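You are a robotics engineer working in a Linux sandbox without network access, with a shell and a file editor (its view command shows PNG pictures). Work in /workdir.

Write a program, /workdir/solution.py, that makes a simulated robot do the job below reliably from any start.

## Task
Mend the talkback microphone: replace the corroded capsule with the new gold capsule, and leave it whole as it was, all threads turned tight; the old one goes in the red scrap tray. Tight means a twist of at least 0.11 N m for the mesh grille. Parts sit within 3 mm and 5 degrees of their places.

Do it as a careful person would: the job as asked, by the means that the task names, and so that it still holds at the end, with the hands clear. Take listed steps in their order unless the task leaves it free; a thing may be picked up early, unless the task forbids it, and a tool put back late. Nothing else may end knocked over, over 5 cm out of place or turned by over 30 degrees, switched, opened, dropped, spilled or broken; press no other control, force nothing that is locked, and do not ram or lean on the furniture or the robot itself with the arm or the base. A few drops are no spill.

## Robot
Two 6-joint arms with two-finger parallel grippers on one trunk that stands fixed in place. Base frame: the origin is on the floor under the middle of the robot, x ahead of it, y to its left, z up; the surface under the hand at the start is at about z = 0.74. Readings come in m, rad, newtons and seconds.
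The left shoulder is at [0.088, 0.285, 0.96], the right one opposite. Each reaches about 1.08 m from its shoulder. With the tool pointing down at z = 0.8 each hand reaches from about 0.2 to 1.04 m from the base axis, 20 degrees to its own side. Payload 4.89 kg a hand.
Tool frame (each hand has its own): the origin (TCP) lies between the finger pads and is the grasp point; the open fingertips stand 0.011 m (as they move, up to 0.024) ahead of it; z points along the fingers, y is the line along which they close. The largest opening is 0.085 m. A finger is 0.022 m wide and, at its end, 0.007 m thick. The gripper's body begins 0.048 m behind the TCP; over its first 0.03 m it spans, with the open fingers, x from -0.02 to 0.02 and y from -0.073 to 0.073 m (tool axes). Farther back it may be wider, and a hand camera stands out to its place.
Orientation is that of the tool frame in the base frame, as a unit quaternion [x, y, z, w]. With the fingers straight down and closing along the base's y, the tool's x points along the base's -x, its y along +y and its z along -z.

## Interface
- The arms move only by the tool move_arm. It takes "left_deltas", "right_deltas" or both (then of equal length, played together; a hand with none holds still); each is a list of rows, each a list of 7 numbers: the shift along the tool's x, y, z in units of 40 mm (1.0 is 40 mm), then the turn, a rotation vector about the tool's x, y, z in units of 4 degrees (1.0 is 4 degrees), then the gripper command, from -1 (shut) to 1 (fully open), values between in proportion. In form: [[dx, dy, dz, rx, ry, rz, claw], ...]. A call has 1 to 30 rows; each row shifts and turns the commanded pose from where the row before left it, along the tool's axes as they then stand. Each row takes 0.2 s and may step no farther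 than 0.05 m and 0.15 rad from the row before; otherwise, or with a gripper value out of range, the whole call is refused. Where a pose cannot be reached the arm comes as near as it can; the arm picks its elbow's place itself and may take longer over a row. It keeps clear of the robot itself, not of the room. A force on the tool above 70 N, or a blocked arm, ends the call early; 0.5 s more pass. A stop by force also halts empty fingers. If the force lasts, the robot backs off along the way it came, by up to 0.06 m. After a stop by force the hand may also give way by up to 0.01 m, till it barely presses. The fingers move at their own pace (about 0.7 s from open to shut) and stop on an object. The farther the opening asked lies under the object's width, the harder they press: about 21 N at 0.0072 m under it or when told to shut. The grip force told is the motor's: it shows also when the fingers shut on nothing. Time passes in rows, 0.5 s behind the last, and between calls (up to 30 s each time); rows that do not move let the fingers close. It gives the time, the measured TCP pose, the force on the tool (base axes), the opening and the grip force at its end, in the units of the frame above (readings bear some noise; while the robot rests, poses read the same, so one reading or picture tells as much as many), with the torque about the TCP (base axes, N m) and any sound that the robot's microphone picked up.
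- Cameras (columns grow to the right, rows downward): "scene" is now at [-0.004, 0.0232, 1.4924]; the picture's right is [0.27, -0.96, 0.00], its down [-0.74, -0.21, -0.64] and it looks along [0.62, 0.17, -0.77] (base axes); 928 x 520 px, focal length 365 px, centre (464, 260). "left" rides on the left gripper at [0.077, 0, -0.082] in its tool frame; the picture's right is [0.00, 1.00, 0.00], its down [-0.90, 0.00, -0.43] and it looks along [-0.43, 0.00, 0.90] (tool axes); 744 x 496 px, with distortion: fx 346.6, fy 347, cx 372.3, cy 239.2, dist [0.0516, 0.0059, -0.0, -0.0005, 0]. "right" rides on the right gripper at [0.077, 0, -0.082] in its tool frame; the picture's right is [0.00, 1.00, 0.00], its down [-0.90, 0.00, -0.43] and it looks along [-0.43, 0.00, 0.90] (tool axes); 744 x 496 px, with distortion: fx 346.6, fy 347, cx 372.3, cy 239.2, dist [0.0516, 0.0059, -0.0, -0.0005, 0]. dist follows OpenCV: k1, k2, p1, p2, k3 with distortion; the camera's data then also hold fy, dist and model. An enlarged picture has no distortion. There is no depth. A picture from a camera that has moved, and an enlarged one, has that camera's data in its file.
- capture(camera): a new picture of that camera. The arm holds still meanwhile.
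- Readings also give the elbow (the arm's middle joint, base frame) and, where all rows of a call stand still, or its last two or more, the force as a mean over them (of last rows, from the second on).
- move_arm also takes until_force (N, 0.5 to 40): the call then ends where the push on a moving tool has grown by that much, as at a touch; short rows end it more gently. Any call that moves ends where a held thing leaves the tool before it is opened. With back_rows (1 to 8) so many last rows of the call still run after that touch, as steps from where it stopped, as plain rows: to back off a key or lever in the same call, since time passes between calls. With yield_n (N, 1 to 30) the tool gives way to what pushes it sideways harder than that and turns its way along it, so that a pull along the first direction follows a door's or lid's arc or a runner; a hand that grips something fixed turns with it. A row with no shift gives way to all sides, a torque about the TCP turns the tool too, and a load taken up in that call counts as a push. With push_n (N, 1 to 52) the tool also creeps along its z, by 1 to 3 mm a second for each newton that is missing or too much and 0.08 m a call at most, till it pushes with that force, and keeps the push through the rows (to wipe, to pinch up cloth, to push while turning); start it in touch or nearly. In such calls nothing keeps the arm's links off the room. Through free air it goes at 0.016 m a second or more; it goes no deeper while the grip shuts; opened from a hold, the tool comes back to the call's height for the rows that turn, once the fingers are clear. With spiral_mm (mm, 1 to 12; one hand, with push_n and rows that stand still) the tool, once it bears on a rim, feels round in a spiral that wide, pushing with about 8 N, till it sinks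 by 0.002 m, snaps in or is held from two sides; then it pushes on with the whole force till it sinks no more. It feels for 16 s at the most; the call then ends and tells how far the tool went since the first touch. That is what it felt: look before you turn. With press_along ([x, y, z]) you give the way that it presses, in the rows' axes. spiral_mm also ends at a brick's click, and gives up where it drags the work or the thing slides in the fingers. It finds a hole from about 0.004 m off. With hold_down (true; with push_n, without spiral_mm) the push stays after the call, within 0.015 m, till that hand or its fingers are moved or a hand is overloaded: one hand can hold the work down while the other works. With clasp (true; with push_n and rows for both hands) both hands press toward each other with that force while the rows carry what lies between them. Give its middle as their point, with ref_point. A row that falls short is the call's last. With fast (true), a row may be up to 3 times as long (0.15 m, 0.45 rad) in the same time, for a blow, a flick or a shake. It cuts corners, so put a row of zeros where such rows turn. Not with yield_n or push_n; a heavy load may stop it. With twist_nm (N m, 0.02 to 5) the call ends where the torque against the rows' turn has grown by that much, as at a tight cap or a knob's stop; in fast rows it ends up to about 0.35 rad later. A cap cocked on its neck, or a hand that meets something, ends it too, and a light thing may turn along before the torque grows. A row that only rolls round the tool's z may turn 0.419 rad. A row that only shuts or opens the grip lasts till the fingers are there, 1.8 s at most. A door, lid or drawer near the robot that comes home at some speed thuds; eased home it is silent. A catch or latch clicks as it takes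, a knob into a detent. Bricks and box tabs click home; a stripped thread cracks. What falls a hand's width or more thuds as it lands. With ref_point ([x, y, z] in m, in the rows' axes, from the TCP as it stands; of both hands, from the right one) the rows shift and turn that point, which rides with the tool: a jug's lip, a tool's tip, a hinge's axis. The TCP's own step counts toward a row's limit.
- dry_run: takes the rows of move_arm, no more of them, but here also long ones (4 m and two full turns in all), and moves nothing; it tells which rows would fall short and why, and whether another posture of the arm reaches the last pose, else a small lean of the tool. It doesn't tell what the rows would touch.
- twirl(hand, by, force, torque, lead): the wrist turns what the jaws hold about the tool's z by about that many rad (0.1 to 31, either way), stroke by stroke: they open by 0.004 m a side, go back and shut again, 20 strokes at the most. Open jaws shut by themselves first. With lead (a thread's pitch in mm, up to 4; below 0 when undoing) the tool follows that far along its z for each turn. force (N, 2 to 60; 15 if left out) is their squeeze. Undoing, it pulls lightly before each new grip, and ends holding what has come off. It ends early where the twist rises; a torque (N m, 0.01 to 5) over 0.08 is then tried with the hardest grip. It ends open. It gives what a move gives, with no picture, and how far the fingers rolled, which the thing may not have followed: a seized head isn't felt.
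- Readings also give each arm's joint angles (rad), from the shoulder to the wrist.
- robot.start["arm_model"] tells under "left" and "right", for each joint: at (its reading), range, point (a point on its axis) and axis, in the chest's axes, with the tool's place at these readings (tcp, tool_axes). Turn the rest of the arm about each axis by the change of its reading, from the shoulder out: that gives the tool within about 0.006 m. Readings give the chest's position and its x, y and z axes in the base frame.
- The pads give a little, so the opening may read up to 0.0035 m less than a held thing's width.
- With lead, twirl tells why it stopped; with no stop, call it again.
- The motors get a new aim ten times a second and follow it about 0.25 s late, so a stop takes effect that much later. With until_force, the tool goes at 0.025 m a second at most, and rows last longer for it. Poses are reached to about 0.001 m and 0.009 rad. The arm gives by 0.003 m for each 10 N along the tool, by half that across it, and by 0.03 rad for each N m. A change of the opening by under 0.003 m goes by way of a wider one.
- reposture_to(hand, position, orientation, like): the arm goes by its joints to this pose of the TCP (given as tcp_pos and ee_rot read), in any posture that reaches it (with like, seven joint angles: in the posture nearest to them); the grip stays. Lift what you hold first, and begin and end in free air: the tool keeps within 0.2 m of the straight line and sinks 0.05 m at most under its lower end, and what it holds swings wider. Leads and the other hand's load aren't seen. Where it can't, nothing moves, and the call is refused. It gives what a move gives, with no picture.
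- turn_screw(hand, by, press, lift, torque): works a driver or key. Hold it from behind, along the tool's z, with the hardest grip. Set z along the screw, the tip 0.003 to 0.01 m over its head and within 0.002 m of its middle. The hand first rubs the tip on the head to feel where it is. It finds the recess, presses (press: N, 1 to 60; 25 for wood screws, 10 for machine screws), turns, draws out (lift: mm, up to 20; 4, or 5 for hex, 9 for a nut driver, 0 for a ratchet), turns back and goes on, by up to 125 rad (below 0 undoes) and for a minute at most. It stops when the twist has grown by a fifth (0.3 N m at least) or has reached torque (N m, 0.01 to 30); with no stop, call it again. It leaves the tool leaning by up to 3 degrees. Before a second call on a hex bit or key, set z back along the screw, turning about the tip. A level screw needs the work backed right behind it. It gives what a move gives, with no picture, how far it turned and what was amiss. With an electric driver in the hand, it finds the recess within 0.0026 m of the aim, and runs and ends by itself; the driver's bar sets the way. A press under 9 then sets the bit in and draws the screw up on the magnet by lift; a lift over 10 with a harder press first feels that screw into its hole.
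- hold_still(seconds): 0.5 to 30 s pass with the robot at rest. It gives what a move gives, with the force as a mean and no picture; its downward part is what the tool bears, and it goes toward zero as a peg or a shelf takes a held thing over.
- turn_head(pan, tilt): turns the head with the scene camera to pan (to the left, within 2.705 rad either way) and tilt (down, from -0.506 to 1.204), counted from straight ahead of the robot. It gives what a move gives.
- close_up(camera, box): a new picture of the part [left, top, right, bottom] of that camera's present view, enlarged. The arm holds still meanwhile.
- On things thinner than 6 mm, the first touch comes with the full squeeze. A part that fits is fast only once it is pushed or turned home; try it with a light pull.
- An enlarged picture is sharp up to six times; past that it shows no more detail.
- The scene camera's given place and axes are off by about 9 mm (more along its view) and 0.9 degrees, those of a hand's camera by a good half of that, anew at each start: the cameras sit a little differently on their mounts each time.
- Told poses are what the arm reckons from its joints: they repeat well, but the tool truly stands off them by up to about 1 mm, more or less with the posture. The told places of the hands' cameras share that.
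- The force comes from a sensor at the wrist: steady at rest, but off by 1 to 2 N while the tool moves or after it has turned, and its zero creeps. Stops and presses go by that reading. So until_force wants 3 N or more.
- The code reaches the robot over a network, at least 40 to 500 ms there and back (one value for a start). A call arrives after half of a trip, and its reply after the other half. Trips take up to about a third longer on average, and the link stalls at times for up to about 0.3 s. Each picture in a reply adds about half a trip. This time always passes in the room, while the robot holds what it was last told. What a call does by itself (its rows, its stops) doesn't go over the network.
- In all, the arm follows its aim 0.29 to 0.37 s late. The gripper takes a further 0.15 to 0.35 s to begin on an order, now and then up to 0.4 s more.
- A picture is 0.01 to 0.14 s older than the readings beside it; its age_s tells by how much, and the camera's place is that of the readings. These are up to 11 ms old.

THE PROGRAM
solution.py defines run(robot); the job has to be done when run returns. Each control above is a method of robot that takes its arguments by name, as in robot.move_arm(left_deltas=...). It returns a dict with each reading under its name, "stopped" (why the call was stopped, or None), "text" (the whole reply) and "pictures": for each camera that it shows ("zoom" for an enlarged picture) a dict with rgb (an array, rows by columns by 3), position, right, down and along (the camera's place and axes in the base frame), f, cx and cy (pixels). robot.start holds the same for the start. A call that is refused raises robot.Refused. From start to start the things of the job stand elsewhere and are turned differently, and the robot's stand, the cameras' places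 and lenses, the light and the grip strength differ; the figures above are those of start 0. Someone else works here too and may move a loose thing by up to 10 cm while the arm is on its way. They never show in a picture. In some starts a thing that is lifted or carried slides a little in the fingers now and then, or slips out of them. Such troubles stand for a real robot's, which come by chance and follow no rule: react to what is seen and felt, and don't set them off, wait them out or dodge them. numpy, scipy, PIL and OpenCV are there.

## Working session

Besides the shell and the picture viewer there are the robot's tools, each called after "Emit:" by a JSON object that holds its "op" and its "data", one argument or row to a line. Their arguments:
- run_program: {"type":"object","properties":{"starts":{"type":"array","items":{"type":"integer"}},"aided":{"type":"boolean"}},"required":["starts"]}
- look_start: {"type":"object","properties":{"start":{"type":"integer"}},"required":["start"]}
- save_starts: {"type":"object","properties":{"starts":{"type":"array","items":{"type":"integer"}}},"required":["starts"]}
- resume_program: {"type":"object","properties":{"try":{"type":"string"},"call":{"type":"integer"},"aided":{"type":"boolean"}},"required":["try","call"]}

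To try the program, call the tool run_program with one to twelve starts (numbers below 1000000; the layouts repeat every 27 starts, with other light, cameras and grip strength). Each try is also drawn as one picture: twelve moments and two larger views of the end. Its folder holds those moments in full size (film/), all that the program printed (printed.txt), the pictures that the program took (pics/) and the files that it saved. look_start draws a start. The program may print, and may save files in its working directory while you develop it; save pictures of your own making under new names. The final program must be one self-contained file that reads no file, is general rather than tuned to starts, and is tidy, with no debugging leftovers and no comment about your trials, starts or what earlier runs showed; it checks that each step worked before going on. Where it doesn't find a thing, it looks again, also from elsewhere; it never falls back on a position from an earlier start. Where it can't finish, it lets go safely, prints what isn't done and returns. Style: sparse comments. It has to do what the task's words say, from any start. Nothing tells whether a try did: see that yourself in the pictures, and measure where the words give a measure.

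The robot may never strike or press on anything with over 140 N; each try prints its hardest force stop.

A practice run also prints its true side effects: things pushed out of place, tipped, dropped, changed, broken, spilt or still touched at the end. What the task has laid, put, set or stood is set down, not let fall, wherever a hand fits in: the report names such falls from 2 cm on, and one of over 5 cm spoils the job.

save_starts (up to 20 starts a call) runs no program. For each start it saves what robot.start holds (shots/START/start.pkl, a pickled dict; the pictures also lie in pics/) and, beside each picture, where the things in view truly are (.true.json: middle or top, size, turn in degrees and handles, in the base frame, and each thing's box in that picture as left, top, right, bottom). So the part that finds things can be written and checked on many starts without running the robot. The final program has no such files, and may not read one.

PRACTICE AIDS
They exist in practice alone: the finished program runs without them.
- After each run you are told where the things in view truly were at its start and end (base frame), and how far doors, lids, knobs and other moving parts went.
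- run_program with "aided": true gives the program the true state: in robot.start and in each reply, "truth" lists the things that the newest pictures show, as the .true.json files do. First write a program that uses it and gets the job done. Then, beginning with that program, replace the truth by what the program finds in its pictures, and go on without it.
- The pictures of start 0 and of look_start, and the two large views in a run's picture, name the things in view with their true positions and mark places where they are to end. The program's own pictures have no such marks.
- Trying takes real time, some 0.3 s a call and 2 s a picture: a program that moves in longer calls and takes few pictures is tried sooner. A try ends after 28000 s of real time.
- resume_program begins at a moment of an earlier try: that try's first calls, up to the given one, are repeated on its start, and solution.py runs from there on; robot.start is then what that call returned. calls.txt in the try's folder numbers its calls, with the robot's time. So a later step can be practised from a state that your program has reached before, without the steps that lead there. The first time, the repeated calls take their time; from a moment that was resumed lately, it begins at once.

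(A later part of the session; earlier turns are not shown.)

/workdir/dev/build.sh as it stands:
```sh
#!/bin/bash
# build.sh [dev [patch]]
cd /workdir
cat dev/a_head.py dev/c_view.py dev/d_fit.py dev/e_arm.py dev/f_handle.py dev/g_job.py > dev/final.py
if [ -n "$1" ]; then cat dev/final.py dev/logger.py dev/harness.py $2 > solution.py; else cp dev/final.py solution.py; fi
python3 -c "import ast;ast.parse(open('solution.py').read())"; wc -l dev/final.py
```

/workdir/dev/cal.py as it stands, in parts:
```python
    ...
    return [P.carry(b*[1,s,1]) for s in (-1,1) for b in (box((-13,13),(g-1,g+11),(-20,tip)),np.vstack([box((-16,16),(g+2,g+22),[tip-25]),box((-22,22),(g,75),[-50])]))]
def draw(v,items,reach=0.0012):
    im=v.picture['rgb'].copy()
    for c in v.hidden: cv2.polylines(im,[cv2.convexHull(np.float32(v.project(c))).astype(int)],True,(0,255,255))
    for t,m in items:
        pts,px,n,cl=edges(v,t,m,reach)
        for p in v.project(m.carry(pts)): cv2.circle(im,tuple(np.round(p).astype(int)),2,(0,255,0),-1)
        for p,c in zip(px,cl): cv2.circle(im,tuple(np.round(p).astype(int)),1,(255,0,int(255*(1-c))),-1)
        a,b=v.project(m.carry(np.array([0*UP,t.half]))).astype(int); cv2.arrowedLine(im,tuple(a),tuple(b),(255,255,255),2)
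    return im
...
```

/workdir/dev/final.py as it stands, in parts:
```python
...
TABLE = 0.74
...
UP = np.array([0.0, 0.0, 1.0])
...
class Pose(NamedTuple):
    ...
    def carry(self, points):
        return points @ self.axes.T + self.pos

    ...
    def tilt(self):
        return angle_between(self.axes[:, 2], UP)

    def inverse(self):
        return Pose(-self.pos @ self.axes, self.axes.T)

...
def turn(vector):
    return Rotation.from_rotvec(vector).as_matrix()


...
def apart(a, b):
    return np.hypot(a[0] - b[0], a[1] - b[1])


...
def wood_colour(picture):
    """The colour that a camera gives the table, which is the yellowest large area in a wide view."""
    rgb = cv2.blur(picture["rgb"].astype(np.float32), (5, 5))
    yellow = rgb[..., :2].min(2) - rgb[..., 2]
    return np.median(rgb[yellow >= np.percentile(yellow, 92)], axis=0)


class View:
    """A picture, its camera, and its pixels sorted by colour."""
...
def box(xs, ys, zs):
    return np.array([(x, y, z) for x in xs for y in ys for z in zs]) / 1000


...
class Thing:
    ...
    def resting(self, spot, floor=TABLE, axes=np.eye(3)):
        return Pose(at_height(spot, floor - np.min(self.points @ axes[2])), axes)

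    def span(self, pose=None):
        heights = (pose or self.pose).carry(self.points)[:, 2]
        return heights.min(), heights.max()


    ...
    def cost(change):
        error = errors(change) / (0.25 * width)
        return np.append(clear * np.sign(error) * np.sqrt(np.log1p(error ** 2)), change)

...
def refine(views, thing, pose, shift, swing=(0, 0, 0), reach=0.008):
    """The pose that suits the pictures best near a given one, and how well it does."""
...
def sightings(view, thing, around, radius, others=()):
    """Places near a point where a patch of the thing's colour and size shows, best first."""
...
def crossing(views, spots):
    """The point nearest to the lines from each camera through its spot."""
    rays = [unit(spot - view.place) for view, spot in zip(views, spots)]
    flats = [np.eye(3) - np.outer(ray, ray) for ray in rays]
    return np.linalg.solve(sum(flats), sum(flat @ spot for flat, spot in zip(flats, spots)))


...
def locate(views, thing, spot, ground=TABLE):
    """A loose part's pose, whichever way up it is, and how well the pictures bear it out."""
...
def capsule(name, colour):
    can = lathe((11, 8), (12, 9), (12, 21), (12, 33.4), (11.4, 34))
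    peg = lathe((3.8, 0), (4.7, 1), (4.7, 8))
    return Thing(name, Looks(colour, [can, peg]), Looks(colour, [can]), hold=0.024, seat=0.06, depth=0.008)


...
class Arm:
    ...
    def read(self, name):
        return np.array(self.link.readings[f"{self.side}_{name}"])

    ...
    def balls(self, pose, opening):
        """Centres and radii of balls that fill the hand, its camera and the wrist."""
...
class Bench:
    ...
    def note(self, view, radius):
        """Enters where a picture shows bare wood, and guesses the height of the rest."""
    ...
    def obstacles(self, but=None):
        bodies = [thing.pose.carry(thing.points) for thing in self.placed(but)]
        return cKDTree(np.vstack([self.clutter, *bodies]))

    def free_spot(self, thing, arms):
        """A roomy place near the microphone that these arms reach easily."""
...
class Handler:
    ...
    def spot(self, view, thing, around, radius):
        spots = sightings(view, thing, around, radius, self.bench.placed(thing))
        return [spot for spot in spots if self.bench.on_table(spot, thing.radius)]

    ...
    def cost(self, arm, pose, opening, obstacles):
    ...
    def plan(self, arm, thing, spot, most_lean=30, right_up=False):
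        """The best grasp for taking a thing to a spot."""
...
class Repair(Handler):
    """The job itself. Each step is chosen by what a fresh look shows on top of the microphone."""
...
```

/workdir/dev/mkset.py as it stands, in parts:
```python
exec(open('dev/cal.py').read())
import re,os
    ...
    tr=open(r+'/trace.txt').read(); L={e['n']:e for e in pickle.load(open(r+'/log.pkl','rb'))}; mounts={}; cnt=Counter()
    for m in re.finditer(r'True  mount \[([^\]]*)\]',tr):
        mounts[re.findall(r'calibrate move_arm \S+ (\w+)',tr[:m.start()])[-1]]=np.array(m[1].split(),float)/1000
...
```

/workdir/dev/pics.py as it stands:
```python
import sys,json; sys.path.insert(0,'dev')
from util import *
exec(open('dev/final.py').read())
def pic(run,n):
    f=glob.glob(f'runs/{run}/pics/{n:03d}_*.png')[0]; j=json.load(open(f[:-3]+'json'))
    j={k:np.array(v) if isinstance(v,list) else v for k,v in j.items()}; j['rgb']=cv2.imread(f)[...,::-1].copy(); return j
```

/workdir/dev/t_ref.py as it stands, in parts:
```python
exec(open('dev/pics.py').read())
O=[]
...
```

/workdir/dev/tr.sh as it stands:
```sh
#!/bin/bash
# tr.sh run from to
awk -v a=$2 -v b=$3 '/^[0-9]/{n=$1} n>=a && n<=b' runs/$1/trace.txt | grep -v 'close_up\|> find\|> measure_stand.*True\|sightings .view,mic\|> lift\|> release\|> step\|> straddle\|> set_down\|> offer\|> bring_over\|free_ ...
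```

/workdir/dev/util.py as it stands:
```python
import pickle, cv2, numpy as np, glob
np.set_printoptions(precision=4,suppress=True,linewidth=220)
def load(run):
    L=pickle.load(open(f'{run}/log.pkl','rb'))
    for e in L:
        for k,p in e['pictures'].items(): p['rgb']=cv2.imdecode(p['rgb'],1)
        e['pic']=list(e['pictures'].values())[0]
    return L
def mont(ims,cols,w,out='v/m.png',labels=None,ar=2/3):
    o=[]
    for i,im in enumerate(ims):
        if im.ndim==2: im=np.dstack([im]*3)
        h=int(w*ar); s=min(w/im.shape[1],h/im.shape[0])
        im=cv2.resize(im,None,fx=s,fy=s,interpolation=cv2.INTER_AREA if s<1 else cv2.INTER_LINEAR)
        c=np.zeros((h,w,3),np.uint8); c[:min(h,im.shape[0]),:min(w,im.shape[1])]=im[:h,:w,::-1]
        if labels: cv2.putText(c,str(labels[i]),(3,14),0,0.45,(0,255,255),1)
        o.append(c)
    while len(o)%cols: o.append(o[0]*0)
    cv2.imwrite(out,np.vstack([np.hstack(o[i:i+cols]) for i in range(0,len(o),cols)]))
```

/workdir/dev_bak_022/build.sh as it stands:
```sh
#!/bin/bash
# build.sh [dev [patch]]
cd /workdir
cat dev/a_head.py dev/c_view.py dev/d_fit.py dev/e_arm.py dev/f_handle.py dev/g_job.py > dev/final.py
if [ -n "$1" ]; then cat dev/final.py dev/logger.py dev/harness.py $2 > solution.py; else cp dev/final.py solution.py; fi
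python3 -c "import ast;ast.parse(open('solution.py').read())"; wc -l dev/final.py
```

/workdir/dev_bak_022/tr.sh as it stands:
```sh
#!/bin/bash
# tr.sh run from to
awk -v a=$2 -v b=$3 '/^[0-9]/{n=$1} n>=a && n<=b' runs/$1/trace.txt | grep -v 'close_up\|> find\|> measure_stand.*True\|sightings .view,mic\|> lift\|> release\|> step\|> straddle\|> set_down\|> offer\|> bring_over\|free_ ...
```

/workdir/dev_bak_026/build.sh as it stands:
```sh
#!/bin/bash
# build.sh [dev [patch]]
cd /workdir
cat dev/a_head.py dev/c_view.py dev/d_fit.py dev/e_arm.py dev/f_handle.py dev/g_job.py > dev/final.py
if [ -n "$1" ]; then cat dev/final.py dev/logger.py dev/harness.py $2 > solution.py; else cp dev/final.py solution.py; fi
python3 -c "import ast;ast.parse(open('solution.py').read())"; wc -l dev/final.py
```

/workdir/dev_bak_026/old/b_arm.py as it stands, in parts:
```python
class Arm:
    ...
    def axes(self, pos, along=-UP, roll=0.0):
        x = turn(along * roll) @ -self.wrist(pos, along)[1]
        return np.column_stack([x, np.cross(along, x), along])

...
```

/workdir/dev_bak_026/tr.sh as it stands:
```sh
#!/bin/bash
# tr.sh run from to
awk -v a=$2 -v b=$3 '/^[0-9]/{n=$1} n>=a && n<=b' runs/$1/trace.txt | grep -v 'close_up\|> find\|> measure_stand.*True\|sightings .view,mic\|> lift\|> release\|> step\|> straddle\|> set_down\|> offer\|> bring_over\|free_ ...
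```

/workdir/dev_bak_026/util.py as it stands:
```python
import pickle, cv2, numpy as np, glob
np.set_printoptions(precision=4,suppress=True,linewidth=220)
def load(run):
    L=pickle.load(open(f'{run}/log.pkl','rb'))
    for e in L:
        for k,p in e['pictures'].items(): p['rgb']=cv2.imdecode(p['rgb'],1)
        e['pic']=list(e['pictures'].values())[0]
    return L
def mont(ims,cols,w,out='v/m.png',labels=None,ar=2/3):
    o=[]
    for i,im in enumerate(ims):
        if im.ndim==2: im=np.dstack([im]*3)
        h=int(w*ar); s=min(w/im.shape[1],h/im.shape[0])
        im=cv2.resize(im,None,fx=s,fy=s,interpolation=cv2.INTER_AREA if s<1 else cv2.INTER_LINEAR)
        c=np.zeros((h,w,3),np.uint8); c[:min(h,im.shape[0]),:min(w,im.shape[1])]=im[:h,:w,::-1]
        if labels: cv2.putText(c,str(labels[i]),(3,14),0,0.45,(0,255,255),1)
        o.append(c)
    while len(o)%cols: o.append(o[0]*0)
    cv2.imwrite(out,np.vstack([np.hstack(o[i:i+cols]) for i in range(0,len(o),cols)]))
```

Emit:
{"op": "resume_program", "data": {
  "try": "026_start103",
  "call": 128,
  "aided": true
}}

```text
start 103: the program ran to its end; ended at 665 s after 165 calls; force stops 0; side effects: none; picture: runs/036_start103/film.png
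truly, at the start (base frame, m): talkback microphone middle [0.691, -0.286, 0.774], turned 158.0 degrees; gold capsule middle [0.515, -0.299, 0.757], turned -116.0 degrees; mesh grille middle [0.691, -0.286, 0.828], turned 158.0 degrees; red scrap tray top [0.606, -0.503, 0.744], turned -90.0 degrees; capsule holder middle [0.525, -0.37, 0.748], turned -180.0 degrees; red scrap tray middle [0.606, -0.503, 0.752], turned -90.0 degrees; microphone leaflet middle [0.539, -0.737, 0.873], turned 176.0 degrees
truly, at the end (base frame, m): talkback microphone middle [0.691, -0.286, 0.774], turned 158.0 degrees; mesh grille middle [0.691, -0.286, 0.828], turned 151.0 degrees; corroded capsule middle [0.604, -0.504, 0.761], turned 127.0 degrees; red scrap tray top [0.606, -0.503, 0.744], turned -90.0 degrees; capsule holder middle [0.525, -0.37, 0.748], turned -180.0 degrees; red scrap tray middle [0.606, -0.503, 0.752], turned -90.0 degrees
['stopped', 'text', 'clock', 'chest position', 'chest axes', 'head pan, tilt', 'truth', 'pictures', 'arm_model'] []
The microphone is mended.
```

```bash
cd /workdir && R=1 W=200 dev/tr.sh 036_start103 20 60 | cut -c1-200
```

```text
 > refine [microphone,P([ 0.6903 -0.2887  0.791 ],0.0)] -> [P([ 0.6916 -0.2876  0.791 ],0.0),0.9934]  ERR microphone [ 0.6 -1.6 17. ] tilt 0.0/0
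 > refine [microphone,P([ 0.6903 -0.2887  0.791 ],0.0)] -> [P([ 0.6916 -0.2876  0.791 ],0.0),0.9912]  ERR microphone [ 0.6 -1.6 17. ] tilt 0.0/0
 > refine [microphone,P([ 0.6903 -0.2887  0.791 ],0.0)] -> [P([ 0.6916 -0.2876  0.791 ],0.0),0.9923]  ERR microphone [ 0.6 -1.6 17. ] tilt 0.0/0
 > refine [microphone,P([ 0.6903 -0.2887  0.791 ],0.0)] -> [P([ 0.6916 -0.2876  0.791 ],0.0),0.9919]  ERR microphone [ 0.6 -1.6 17. ] tilt 0.0/0
21 top_part move_arm 298.6 right [0.6914, -0.2874, 0.9098] q6 0.002 F [3.5, -1.1, 3.6] Tz -0.14 gap 0.0849 0.0  
 > top_part [] -> None 
23 offer/fetch/find/measure_part move_arm 302.7 right [0.7652, -0.4589, 0.8705] q6 1.0 F [2.7, -1.3, 1.3] Tz -0.04 gap 0.0849 0.1  
 T microphone leaflet [0.539, -0.737, 0.873] 176.0 0 [0.74, 1.005]
 > sightings [view,gold capsule,[ 0.7653 -0.459   0.7611],0.0500,[microphone,scrap tray,mesh grille,foam liner,corroded capsule]] -> [[ 0.7499 -0.4306  0.7611]] 
25 offer/fetch/find/measure_part move_arm 307.1 right [0.7499, -0.4307, 0.8709] q6 -0.396 F [3.8, -1.1, 3.7] Tz -0.14 gap 0.0849 0.0  
 > sightings [view,gold capsule,[ 0.7499 -0.4306  0.7611],0.0500,[microphone,scrap tray,mesh grille,foam liner,corroded capsule]] -> [[ 0.7502 -0.43    0.7611]] 
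 > locate [gold capsule,[ 0.7498 -0.4302  0.7624]] -> [P([ 0.7521 -0.4337  0.762 ],142.8),0.3378]  ERR gold capsule [-137.9  -42.7    5. ] tilt 142.8/180
 > measure_part [,gold capsule,[ 0.7653 -0.459   0.74  ]] -> False 
27 offer/fetch/find move_arm 314.5 right [0.7647, -0.4584, 0.9398] q6 1.501 F [2.8, -0.5, 0.9] Tz -0.04 gap 0.0849 0.1  
28 offer/fetch/find capture {'camera': 'right'} 
 > sightings [view,gold capsule,[ 0.7653 -0.459   0.74  ],0.3000,[microphone,scrap tray,mesh grille,foam liner,corroded capsule]] -> [[ 0.7492 -0.4313  0.7611],[ 0.8824 -0.3922  0.7611]] 
29 offer/fetch/find/measure_part move_arm 317.2 right [0.7492, -0.4305, 0.8709] q6 1.002 F [3.1, -1.0, 2.4] Tz -0.04 gap 0.0849 0.1  
 > sightings [view,gold capsule,[ 0.7492 -0.4313  0.7611],0.0500,[microphone,scrap tray,mesh grille,foam liner,corroded capsule]] -> [[ 0.7501 -0.4309  0.7611]] 
31 offer/fetch/find/measure_part move_arm 321.5 right [0.7502, -0.4304, 0.8709] q6 -0.4 F [3.6, -1.2, 2.9] Tz -0.16 gap 0.0849 0.0  
 > sightings [view,gold capsule,[ 0.7501 -0.4309  0.7611],0.0500,[microphone,scrap tray,mesh grille,foam liner,corroded capsule]] -> [[ 0.7502 -0.43    0.7611]] 
 > locate [gold capsule,[ 0.7498 -0.4302  0.7626]] -> [P([ 0.7481 -0.4289  0.7763],145.3),0.3308]  ERR gold capsule [-141.9  -37.9   19.3] tilt 145.3/180
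 > measure_part [,gold capsule,[ 0.7492 -0.4313  0.7611]] -> False 
33 offer/fetch/find/measure_part move_arm 328.1 right [0.883, -0.3925, 0.8708] q6 1.002 F [2.6, -1.4, 1.5] Tz -0.05 gap 0.0849 0.1  
 > sightings [view,gold capsule,[ 0.8824 -0.3922  0.7611],0.0500,[microphone,scrap tray,mesh grille,foam liner,corroded capsule]] -> [[ 0.8899 -0.3899  0.7611]] 
35 offer/fetch/find/measure_part move_arm 332.4 right [0.8905, -0.3896, 0.8708] q6 -0.398 F [3.7, -1.0, 3.6] Tz -0.14 gap 0.0849 0.0  
 > sightings [view,gold capsule,[ 0.8899 -0.3899  0.7611],0.0500,[microphone,scrap tray,mesh grille,foam liner,corroded capsule]] -> [[ 0.8837 -0.3919  0.7611]] 
 > locate [gold capsule,[ 0.8892 -0.3919  0.7523]] -> [P([ 0.8904 -0.3916  0.7582],178.8),0.7063]  ERR gold capsule [ 0.4 -0.6  1.2] tilt 178.8/180
 > measure_part [,gold capsule,[ 0.8824 -0.3922  0.7611]] -> True 
 > plan [,right,gold capsule,[ 0.84 -0.32  0.74],60,True] -> Plan(13.48,right,P([ 0.8925 -0.3749  0.7659],120.0),roll -1.08,[ 0.84 -0.32  0.74]) 
 > plan [,left,gold capsule,[ 0.45 -0.19  0.74],60,True] -> Plan(inf,None,None,roll None,None) 
37 offer/fetch/park/straddle move_arm 340.5 right [0.8933, -0.3747, 0.82] q6 -1.079 F [3.2, -1.4, 4.6] Tz -0.59 gap 0.0441 0.0  
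 > refine [gold capsule,P([ 0.8904 -0.3916  0.7582],178.8)] -> [P([ 0.8901 -0.3912  0.7582],178.8),0.8103]  ERR gold capsule [ 0.1 -0.2  1.2] tilt 178.8/180
39 offer/fetch/park/straddle move_arm 344.3 right [0.8931, -0.3738, 0.766] q6 -1.077 F [0.5, -0.1, 0.1] Tz -0.06 gap 0.0441 0.2 {'until_force': 7} 
40 offer/fetch/park/straddle/align move_arm 345.3 right [0.8921, -0.3745, 0.7661] q6 -1.07 F [-0.3, -0.4, -0.3] Tz 0.04 gap 0.0441 0.0  
 > align [] -> None  miss [-0.1326 -0.0563  0.1873]
41 offer/fetch/park move_arm 346.8 right [0.8922, -0.3744, 0.7658] q6 -1.07 F [0.2, -0.2, 0.0] Tz -0.03 gap 0.024 30.7 {'yield_n': 1} 
42 offer/fetch/park/lift move_arm 348.4 right [0.8923, -0.3745, 0.7778] q6 -1.07 F [0.8, -0.1, -0.8] Tz -0.12 gap 0.024 30.7  
 T gold capsule [0.89, -0.391, 0.769] -74.0 180 [0.752, 0.786]
43 offer/fetch/park move_arm 349.6 right [0.8923, -0.3745, 0.8075] q6 -1.072 F [0.4, 0.3, -0.6] Tz -0.04 gap 0.024 31.3  
 T gold capsule [0.89, -0.391, 0.799] -74.0 180 [0.782, 0.816]
44 offer/fetch/park move_arm 356.4 right [0.8603, -0.3347, 0.8072] q6 1.215 F [1.3, -0.2, -2.3] Tz -0.01 gap 0.024 30.4  
 T gold capsule [0.856, -0.345, 0.793] -161.0 95 [0.774, 0.811]
45 offer/fetch/park move_arm 361.0 right [0.8444, -0.3145, 0.8072] q6 2.367 F [0.9, -0.5, -3.6] Tz 0.1 gap 0.024 30.6  
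 T gold capsule [0.839, -0.322, 0.791] 140.0 91 [0.775, 0.807]
46 offer/fetch/park move_arm 362.1 right [0.8444, -0.3145, 0.7916] q6 2.367 F [0.8, -0.4, -3.1] Tz 0.1 gap 0.024 31.3  
 T gold capsule [0.839, -0.322, 0.776] 140.0 91 [0.759, 0.792]
 T gold capsule [0.839, -0.322, 0.775] 140.0 91 [0.759, 0.791]
 > refine [gold capsule,P([ 0.84   -0.3203  0.7746],92.3)] -> [P([ 0.8413 -0.3219  0.7773],92.6),0.6792]  ERR gold capsule [2.3 0.1 2.3] tilt 92.6/91
 > refine [gold capsule,P([ 0.84   -0.3203  0.7676],92.3)] -> [P([ 0.8425 -0.3193  0.7704],92.7),0.4395]  ERR gold capsule [ 3.5  2.7 -4.6] tilt 92.7/91
 > refine [gold capsule,P([ 0.84   -0.3203  0.7606],92.3)] -> [P([ 0.8425 -0.3194  0.7704],92.6),0.4416]  ERR gold capsule [ 3.5  2.6 -4.6] tilt 92.6/91
 > refine [gold capsule,P([ 0.84   -0.3203  0.7816],92.3)] -> [P([ 0.8414 -0.3219  0.7774],92.7),0.6823]  ERR gold capsule [2.4 0.1 2.4] tilt 92.7/91
 > check_hold [] -> None  hold [ 1.8451 -0.     18.446 ] ERR gold capsule [ 1.   1.7 -0.4] tilt 92.3/91
48 offer/fetch/park/set_down move_arm 365.5 right [0.8444, -0.3145, 0.7683] q6 2.367 F [0.3, 0.0, 0.4] Tz -0.02 gap 0.024 31.1 {'until_force': 4} ['stopped in row 11 (right hand): touch; ']
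 T gold capsule [0.839, -0.322, 0.752] 141.0 90 [0.736, 0.768]
49 offer/fetch/park/set_down/release move_arm 366.8 right [0.8444, -0.3145, 0.7683] q6 2.367 F [0.32, -0.3, -0.07] Tz -0.04 gap 0.0408 0.1  
 T gold capsule [0.84, -0.322, 0.752] 142.0 90 [0.736, 0.768]
50 offer/fetch/park/set_down/release move_arm 368.4 right [0.8444, -0.3144, 0.8033] q6 2.365 F [0.7, 0.3, -0.8] Tz -0.03 gap 0.0408 0.0  
 T gold capsule [0.837, -0.32, 0.752] 142.0 90 [0.738, 0.766]
 > park [,gold capsule] -> None 
51 offer/fetch/find/measure_part move_arm 374.2 right [0.8396, -0.3204, 0.8713] q6 1.0 F [-1.0, 0.3, -0.1] Tz -0.06 gap 0.0852 0.1  
 > sightings [view,gold capsule,[ 0.84   -0.3203  0.7611],0.0500,[microphone,scrap tray,mesh grille,foam liner,corroded capsule]] -> [[ 0.8344 -0.3214  0.7611]] 
53 offer/fetch/find/measure_part move_arm 378.5 right [0.8336, -0.3217, 0.8711] q6 -0.398 F [0.2, 0.3, 2.1] Tz -0.16 gap 0.0852 0.1  
 > sightings [view,gold capsule,[ 0.8344 -0.3214  0.7611],0.0500,[microphone,scrap tray,mesh grille,foam liner,corroded capsule]] -> [[ 0.8327 -0.3244  0.7611]] 
 > locate [gold capsule,[ 0.8354 -0.3237  0.7544]] -> [P([ 0.8378 -0.321   0.7527],90.0),0.8489]  ERR gold capsule [ 0.8 -1.   0.7] tilt 90.0/90
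 > measure_part [,gold capsule,[ 0.84   -0.3203  0.74  ]] -> True 
 > plan [,right,gold capsule,[ 0.84 -0.32  0.74],60,True] -> Plan(2.90,right,P([ 0.8279 -0.3338  0.7675],130.0),roll 2.1,[ 0.84 -0.32  0.74]) 
 > plan [,left,gold capsule,[ 0.45 -0.19  0.74],60,True] -> Plan(inf,None,None,roll None,None) 
55 offer/fetch/park/straddle move_arm 386.8 right [0.8286, -0.3305, 0.8241] q6 1.555 F [-2.1, 0.4, -0.8] Tz -0.18 gap 0.0441 0.1  
56 offer/fetch/park/straddle move_arm 390.1 right [0.8271, -0.3342, 0.8103] q6 2.094 F [-3.5, 1.2, -1.1] Tz -0.35 gap 0.0441 0.1  
 > refine [gold capsule,P([ 0.8378 -0.321   0.7527],90.0)] -> [P([ 0.838  -0.3214  0.7527],90.0),0.9084]  ERR gold capsule [ 1.  -1.4  0.7] tilt 90.0/90
58 offer/fetch/park/straddle move_arm 393.3 right [0.8271, -0.3342, 0.7681] q6 2.094 F [1.2, 0.2, 0.1] Tz 0.1 gap 0.0441 0.1 {'until_force': 7} 
59 offer/fetch/park/straddle/align move_arm 394.2 right [0.8279, -0.3344, 0.7669] q6 2.108 F [-0.1, 0.5, -0.3] Tz -0.03 gap 0.0441 0.0  
 > align [] -> None  miss [-0.1479 -0.2294 -0.5654]
60 offer/fetch/park move_arm 395.8 right [0.8286, -0.3333, 0.7669] q6 2.11 F [0.4, -0.5, -0.1] Tz 0.06 gap 0.0237 30.9 {'yield_n': 1} 
 T gold capsule [0.838, -0.321, 0.752] 141.0 90 [0.738, 0.766]
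```

```bash
cd /workdir && grep -o "True  mount.*" runs/035_start103/trace.txt; cat > /tmp/t.py <<'E'
exec(open('dev/pics.py').read())
import re
r='026_start103'; W=wood_colour(pic(r,129))
M=np.array(re.search(r'True  mount \[([^\]]*)\]',open('runs/035_start103/trace.txt').read())[1].split(),float)/1000
L=load('runs/035_start103'); e=L[0]; cp=lambda p:Pose(np.array(p['position']),np.column_stack([p[k] for k in('right','down','along')]))
C=cp(e['pictures']['right']).inverse()@Pose(np.array(e['read']['right_tcp_pos']),Rotation.from_quat(e['read']['right_ee_rot']).as_matrix())
def fingers(P,half):
    tip=26-13*(half/42.5)**2.5; pad=box((-13,13),(half-1,half+11),(-20,tip)); links=np.vstack([box((-15,15),(half+2,half+22),[tip-22]),box((-23,23),(min(half,20),85),[-60])])
    return [P.carry(p*[1,s,1]) for p in (pad,links) for s in(-1,1)]
def V(n,half=42.5): p=pic(r,n); P=cp(p)@C; return View(p,W,M,fingers(P,half)),P
exec('def draw'+open('dev/cal.py').read().split('def draw')[1].split('TH=')[0])
t=capsule('g','gold'); vs=[V(131)[0],V(133)[0]]; sp=[sightings(v,t,np.array([.61,-.28,.76]),.05)[0] for v in vs]
p,s=locate(vs,t,crossing(vs,sp)); print(p.pos,np.degrees(p.tilt()),s); ims=[draw(v,[(t,p)]) for v in vs+[V(136,22)[0]]]
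for n in (146,148,158,160):
    v,P=V(n,12); print(n,P.pos,np.degrees(P.tilt()))
    c=P.carry(np.array([0,0,.012]))
    for dz in (-.02,-.014,-.007,0,.007):
        q,s=refine([v],t,Pose(c+dz*UP,np.eye(3)),(.002,.002,.008),(.03,.03,0),.006); print('  ',q.pos,round(np.degrees(q.tilt()),1),round(s,2),t.span(q)[0])
        if dz==-.007: ims.append(draw(v,[(t,q)]))
mont(ims,3,550)
E
python3 /tmp/t.py; sed -n 134,153p runs/026_start103/calls.txt
```

```text
True  mount [ 2.2337 -0.0257  6.1    -9.9317  8.8651  4.1472] ERR microphone [ 0.6 -1.1 17. ] tilt 0.0/0 cpu0.8
[ 0.6102 -0.276   0.7522] 89.99999999999999 0.8950963464028994
146 [ 0.8411 -0.3565  0.7927] 120.29428556889161
   [ 0.8401 -0.3409  0.7817] 0.5 0.96 0.7647033584849408
   [ 0.8401 -0.3409  0.7819] 0.6 0.97 0.7648117652378443
   [ 0.8401 -0.341   0.782 ] 0.9 0.97 0.7649949279198623
   [ 0.8401 -0.3411  0.7822] 1.1 0.97 0.7651630979102162
   [ 0.8401 -0.3412  0.7824] 1.3 0.97 0.7653318359423258
148 [ 0.8413 -0.3566  0.7864] 120.26489841205886
   [ 0.8404 -0.3409  0.7753] 0.4 0.96 0.758278691513913
   [ 0.8404 -0.341   0.7755] 0.5 0.97 0.7584224177200753
   [ 0.8404 -0.3411  0.7757] 0.8 0.97 0.7586493069119572
   [ 0.8404 -0.3411  0.7758] 1.0 0.97 0.7587796876145373
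   [ 0.8404 -0.3412  0.776 ] 1.2 0.98 0.7589371299702126
158 [ 0.8413 -0.3569  0.8338] 120.12681157047456
   [ 0.8404 -0.3412  0.8228] 0.6 0.98 0.8057745121872252
   [ 0.8404 -0.3413  0.823 ] 0.8 0.98 0.8059213147220763
   [ 0.8404 -0.3414  0.8232] 1.0 0.97 0.8061217965995235
   [ 0.8404 -0.3414  0.8234] 1.2 0.98 0.8062816304238966
   [ 0.8404 -0.3415  0.8235] 1.4 0.97 0.8064496319146907
160 [ 0.8414 -0.3572  0.7865] 120.11512809572379
   [ 0.8405 -0.3415  0.7754] 0.3 0.97 0.7584152602059526
   [ 0.8405 -0.3416  0.7757] 0.6 0.97 0.7586764626574741
   [ 0.8405 -0.3417  0.776 ] 0.9 0.97 0.7588974384160482
   [ 0.8405 -0.3418  0.7761] 1.1 0.98 0.7590578806177052
   [ 0.8405 -0.3418  0.7763] 1.3 0.97 0.7591872561423445
134 268.4 s move_arm
135 268.5 s close_up
136 270.2 s move_arm
137 271.6 s move_arm
138 271.8 s capture
139 272.8 s move_arm
140 274.5 s move_arm
141 275.9 s move_arm
142 276.1 s close_up
143 281.2 s move_arm
144 281.3 s close_up
145 283.2 s move_arm
146 283.3 s close_up
147 285.0 s move_arm
148 286.4 s move_arm
149 286.6 s capture
150 287.7 s move_arm
151 289.2 s move_arm
152 290.6 s move_arm
153 290.8 s close_up
```

View /workdir/v/m.png

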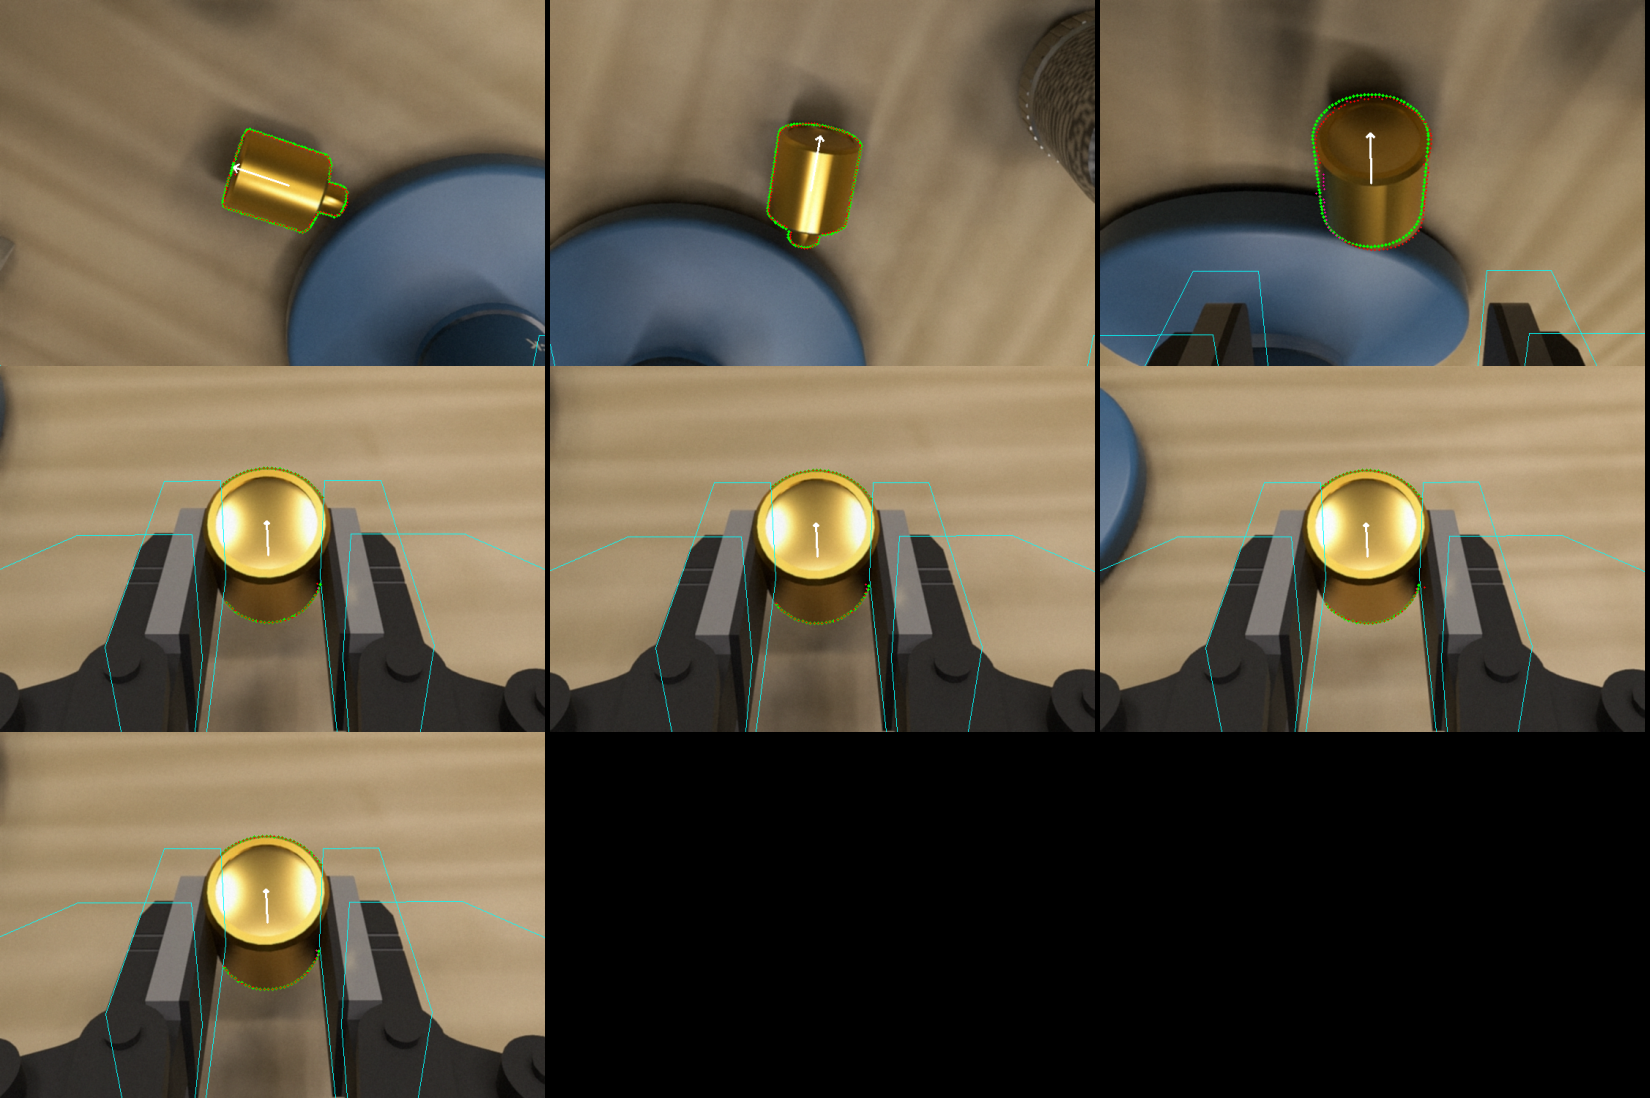

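```bash
cd /workdir && ls runs/026_start103/film; cat > /tmp/s.py <<'E'
import cv2
def run(robot):
    print({k:v for k,v in robot.start.items() if 'right' in k})
    r=robot.close_up(camera='scene',box=[400,100,800,340]); print(r['truth'])
    cv2.imwrite('touch.png',r['pictures']['zoom']['rgb'][...,::-1])
E
cp /tmp/s.py solution.py
```

```text
00_0s.png
01_21s.png
02_49s.png
03_76s.png
04_107s.png
05_145s.png
06_176s.png
07_229s.png
08_289s.png
09_360s.png
10_422s.png
11_566s.png
```

Emit:
{"op": "resume_program", "data": {
  "try": "026_start103",
  "call": 134,
  "aided": true
}}

```text
start 103: the program ran to its end; ended at 269 s after 1 calls; force stops 0; side effects: tm capsule is still touched; tee pile is still touched; picture: runs/037_start103/film.png
truly, at the start (base frame, m): talkback microphone middle [0.691, -0.286, 0.774], turned 158.0 degrees; gold capsule middle [0.515, -0.299, 0.757], turned -116.0 degrees; mesh grille middle [0.691, -0.286, 0.828], turned 158.0 degrees; red scrap tray top [0.606, -0.503, 0.744], turned -90.0 degrees; capsule holder middle [0.525, -0.37, 0.748], turned -180.0 degrees; red scrap tray middle [0.606, -0.503, 0.752], turned -90.0 degrees; microphone leaflet middle [0.539, -0.737, 0.873], turned 176.0 degrees
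truly, at the end (base frame, m): talkback microphone middle [0.691, -0.286, 0.774], turned 158.0 degrees; foam liner middle [0.749, -0.429, 0.757], turned 144.0 degrees; gold capsule middle [0.84, -0.34, 0.772], turned 139.0 degrees; mesh grille middle [0.55, -0.211, 0.77], turned 166.0 degrees; corroded capsule middle [0.604, -0.504, 0.761], turned 127.0 degrees; red scrap tray top [0.606, -0.503, 0.744], turned -90.0 degrees; folded teal t-shirt middle [0.915, -0.521, 0.75], turned 179.0 degrees; folded teal t-shirt middle [0.912, -0.522, 0.77], turned -179.0 degrees; red scrap tray middle [0.606, -0.503, 0.752], turned -90.0 degrees; capsule holder middle [0.525, -0.37, 0.748], turned -180.0 degrees; rumpled band t-shirt middle [1.229, -0.487, 0.766], its own corners (two of the hem, then the upper outer ends) [[1.222, -0.505, 0.741], [1.28, -0.47, 0.741], [1.316, -0.448, 0.745], [1.156, -0.553, 0.741]], the middle of its top edge [1.344, -0.486, 0.741], 24% lying open
{'right_tcp_pos': [0.8401, -0.3567, 0.7827], 'right_ee_rot': [0.616, 0.611, 0.353, -0.348], 'right_contact_force': [-0.2, -0.6, -0.2], 'right_torque': [0.06, 0.01, -0.03], 'right_finger_gap': 0.024, 'right_grip_force': 30.5, 'right_joint angles': [-0.354, 1.044, 0.0, 1.117, 1.642, 0.625, 0.955], 'right_elbow': [0.407, -0.541, 1.1739], "right joints allow a turn about the tool's z of": [2.094, -4.014], 'stopped in row 5 (right hand)': "the force on the tool changed by as much as was asked; the commanded pose now lies on the row's line, as far along as the tool got"}
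[{'name': 'talkback microphone', 'centre': [0.691, -0.286, 0.774], 'size': [0.124, 0.124, 0.068], 'yaw': 158.0, 'tilt': 0, 'foot_top_z': [0.74, 0.808]}, {'name': 'foam liner', 'centre': [0.749, -0.429, 0.757], 'size': [0.032, 0.032, 0.034], 'yaw': 144.0, 'tilt': 0, 'foot_top_z': [0.74, 0.774]}, {'name': 'gold capsule', 'centre': [0.84, -0.34, 0.772], 'size': [0.024, 0.024, 0.034], 'yaw': 139.0, 'tilt': 1, 'foot_top_z': [0.755, 0.79]}, {'name': 'mesh grille', 'centre': [0.55, -0.211, 0.77], 'size': [0.043, 0.043, 0.06], 'yaw': 166.0, 'tilt': 0, 'foot_top_z': [0.74, 0.8]}, {'name': 'corroded capsule', 'centre': [0.604, -0.504, 0.761], 'size': [0.024, 0.024, 0.034], 'yaw': 127.0, 'tilt': 0, 'foot_top_z': [0.744, 0.778]}, {'name': 'red scrap tray', 'top': [0.606, -0.503, 0.744], 'size': [0.07, 0.09], 'yaw': -90.0}, {'name': 'folded teal t-shirt', 'centre': [0.915, -0.521, 0.75], 'size': [0.189, 0.229, 0.021], 'yaw': 179.0, 'tilt': 0, 'foot_top_z': [0.738, 0.762]}, {'name': 'folded teal t-shirt', 'centre': [0.912, -0.522, 0.77], 'size': [0.189, 0.229, 0.021], 'yaw': -179.0, 'tilt': 0, 'foot_top_z': [0.76, 0.781]}, {'name': 'red scrap tray', 'centre': [0.606, -0.503, 0.752], 'size': [0.08, 0.1, 0.024], 'yaw': -90.0, 'tilt': 0, 'foot_top_z': [0.74, 0.764]}, {'name': 'capsule holder', 'centre': [0.525, -0.37, 0.748], 'size': [0.05, 0.05, 0.016], 'yaw': -180.0, 'tilt': 0, 'foot_top_z': [0.74, 0.756]}, {'name': 'rumpled band t-shirt', 'centre': [1.229, -0.487, 0.766], 'corners': [[1.15, -0.424, 0.771], [1.138, -0.586, 0.747], [1.339, -0.52, 0.748], [1.264, -0.375, 0.745]], 'top_z': 0.813, 'own_corners': [[1.222, -0.505, 0.741], [1.28, -0.47, 0.741], [1.316, -0.448, 0.745], [1.156, -0.553, 0.741]], 'lies_open': 0.24, 'neck': [1.344, -0.486, 0.741]}]
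```

```bash
cd /workdir && bash dev/build.sh; cat > dev/fake.py <<'E'
exec(open('dev/pics.py').read())
def fake(run,start):
    class R: Refused=Exception
    R.start=pickle.load(open(f'shots/{start}/start.pkl','rb')); h=Repair(R); b=h.bench
    L=load('runs/'+run); W=wood_colour(L[0]['pictures']['scene']); w,v=[View(e['pic'],W) for e in L[1:3]]
    b.note(w,1.5)
    for t in (b.mic,b.tray,b.new): t.pose=t.resting(h.spot(v,t,np.array([.65,0,TABLE]),.55)[0])
    b.note(v,1.5); h.arms.sort(key=lambda a:apart(a.base,b.mic.near)); h.arm=h.arms[0]; return h,b
E
cat > /tmp/t.py <<'E'
exec(open('dev/fake.py').read())
h,b=fake('035_start103',22); a=h.arm
for t,p in ((b.grille,(.55,-.211)),(b.liner,(.749,-.429)),(b.old,(.604,-.504))): t.pose=t.resting(p)
P=Pose(np.array([0.8401,-0.3567,0.7827]),Rotation.from_quat([0.616,0.611,0.353,-0.348]).as_matrix())
c,r=a.balls(P,.044); o=b.obstacles(b.new); d,i=o.query(c); print(np.c_[c,r,d-r,o.data[i]]); print(h.cost(a,P,.044,o),a.hand,a.crank,a.offset)
b.new.pose=Pose(np.array([.6102,-.276,.7522]),turn([0,0,.2])@turn([0,-np.pi/2,0]))
sp=b.free_spot(b.new,[a]); p=h.plan(a,b.new,sp,60,True); print(sp,p.cost,np.degrees(p.grasp.tilt()),p.axes[:,2])
E
python3 /tmp/t.py
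```

```text
1374 dev/final.py
[[ 0.8652 -0.3466  0.7767  0.009   0.0226  0.84   -0.35    0.758 ]
 [ 0.872  -0.3639  0.7868  0.013   0.0303  0.84   -0.36    0.758 ]
 [ 0.8818 -0.3829  0.798   0.018   0.0443  0.84   -0.36    0.758 ]
 [ 0.8895 -0.4089  0.8133  0.025   0.0335  0.905  -0.455   0.7808]
 [ 0.8152 -0.3461  0.7765  0.009   0.012   0.825  -0.345   0.758 ]
 [ 0.808  -0.3633  0.7867  0.013   0.0181  0.82   -0.365   0.758 ]
 [ 0.7978 -0.3821  0.7978  0.018   0.0307  0.82   -0.365   0.758 ]
 [ 0.7895 -0.4079  0.813   0.025   0.0258  0.7629 -0.421   0.7718]
 [ 0.8392 -0.4342  0.8284  0.04    0.0244  0.88   -0.475   0.7998]
 [ 0.8387 -0.4773  0.8538  0.045   0.0186  0.89   -0.485   0.817 ]
 [ 0.8383 -0.5204  0.8792  0.05    0.0324  0.905  -0.525   0.831 ]
 [ 0.8377 -0.5721  0.9097  0.06    0.0367  0.92   -0.57    0.859 ]
 [ 0.8394 -0.3979  0.8999  0.03    0.1004  0.89   -0.485   0.817 ]
 [ 0.7564 -0.535   0.9552  0.065   0.1251  0.91   -0.555   0.845 ]
 [ 0.7098 -0.6607  0.9552  0.065   0.0762  0.7    -0.775   0.8728]]
2.1444729382944465 0.24198224 0.09995845523083617 0.13403501264727838
[ 0.82 -0.21  0.74] 4.583445548252185 150.0 [-0.3859  0.7753 -0.5   ]
```

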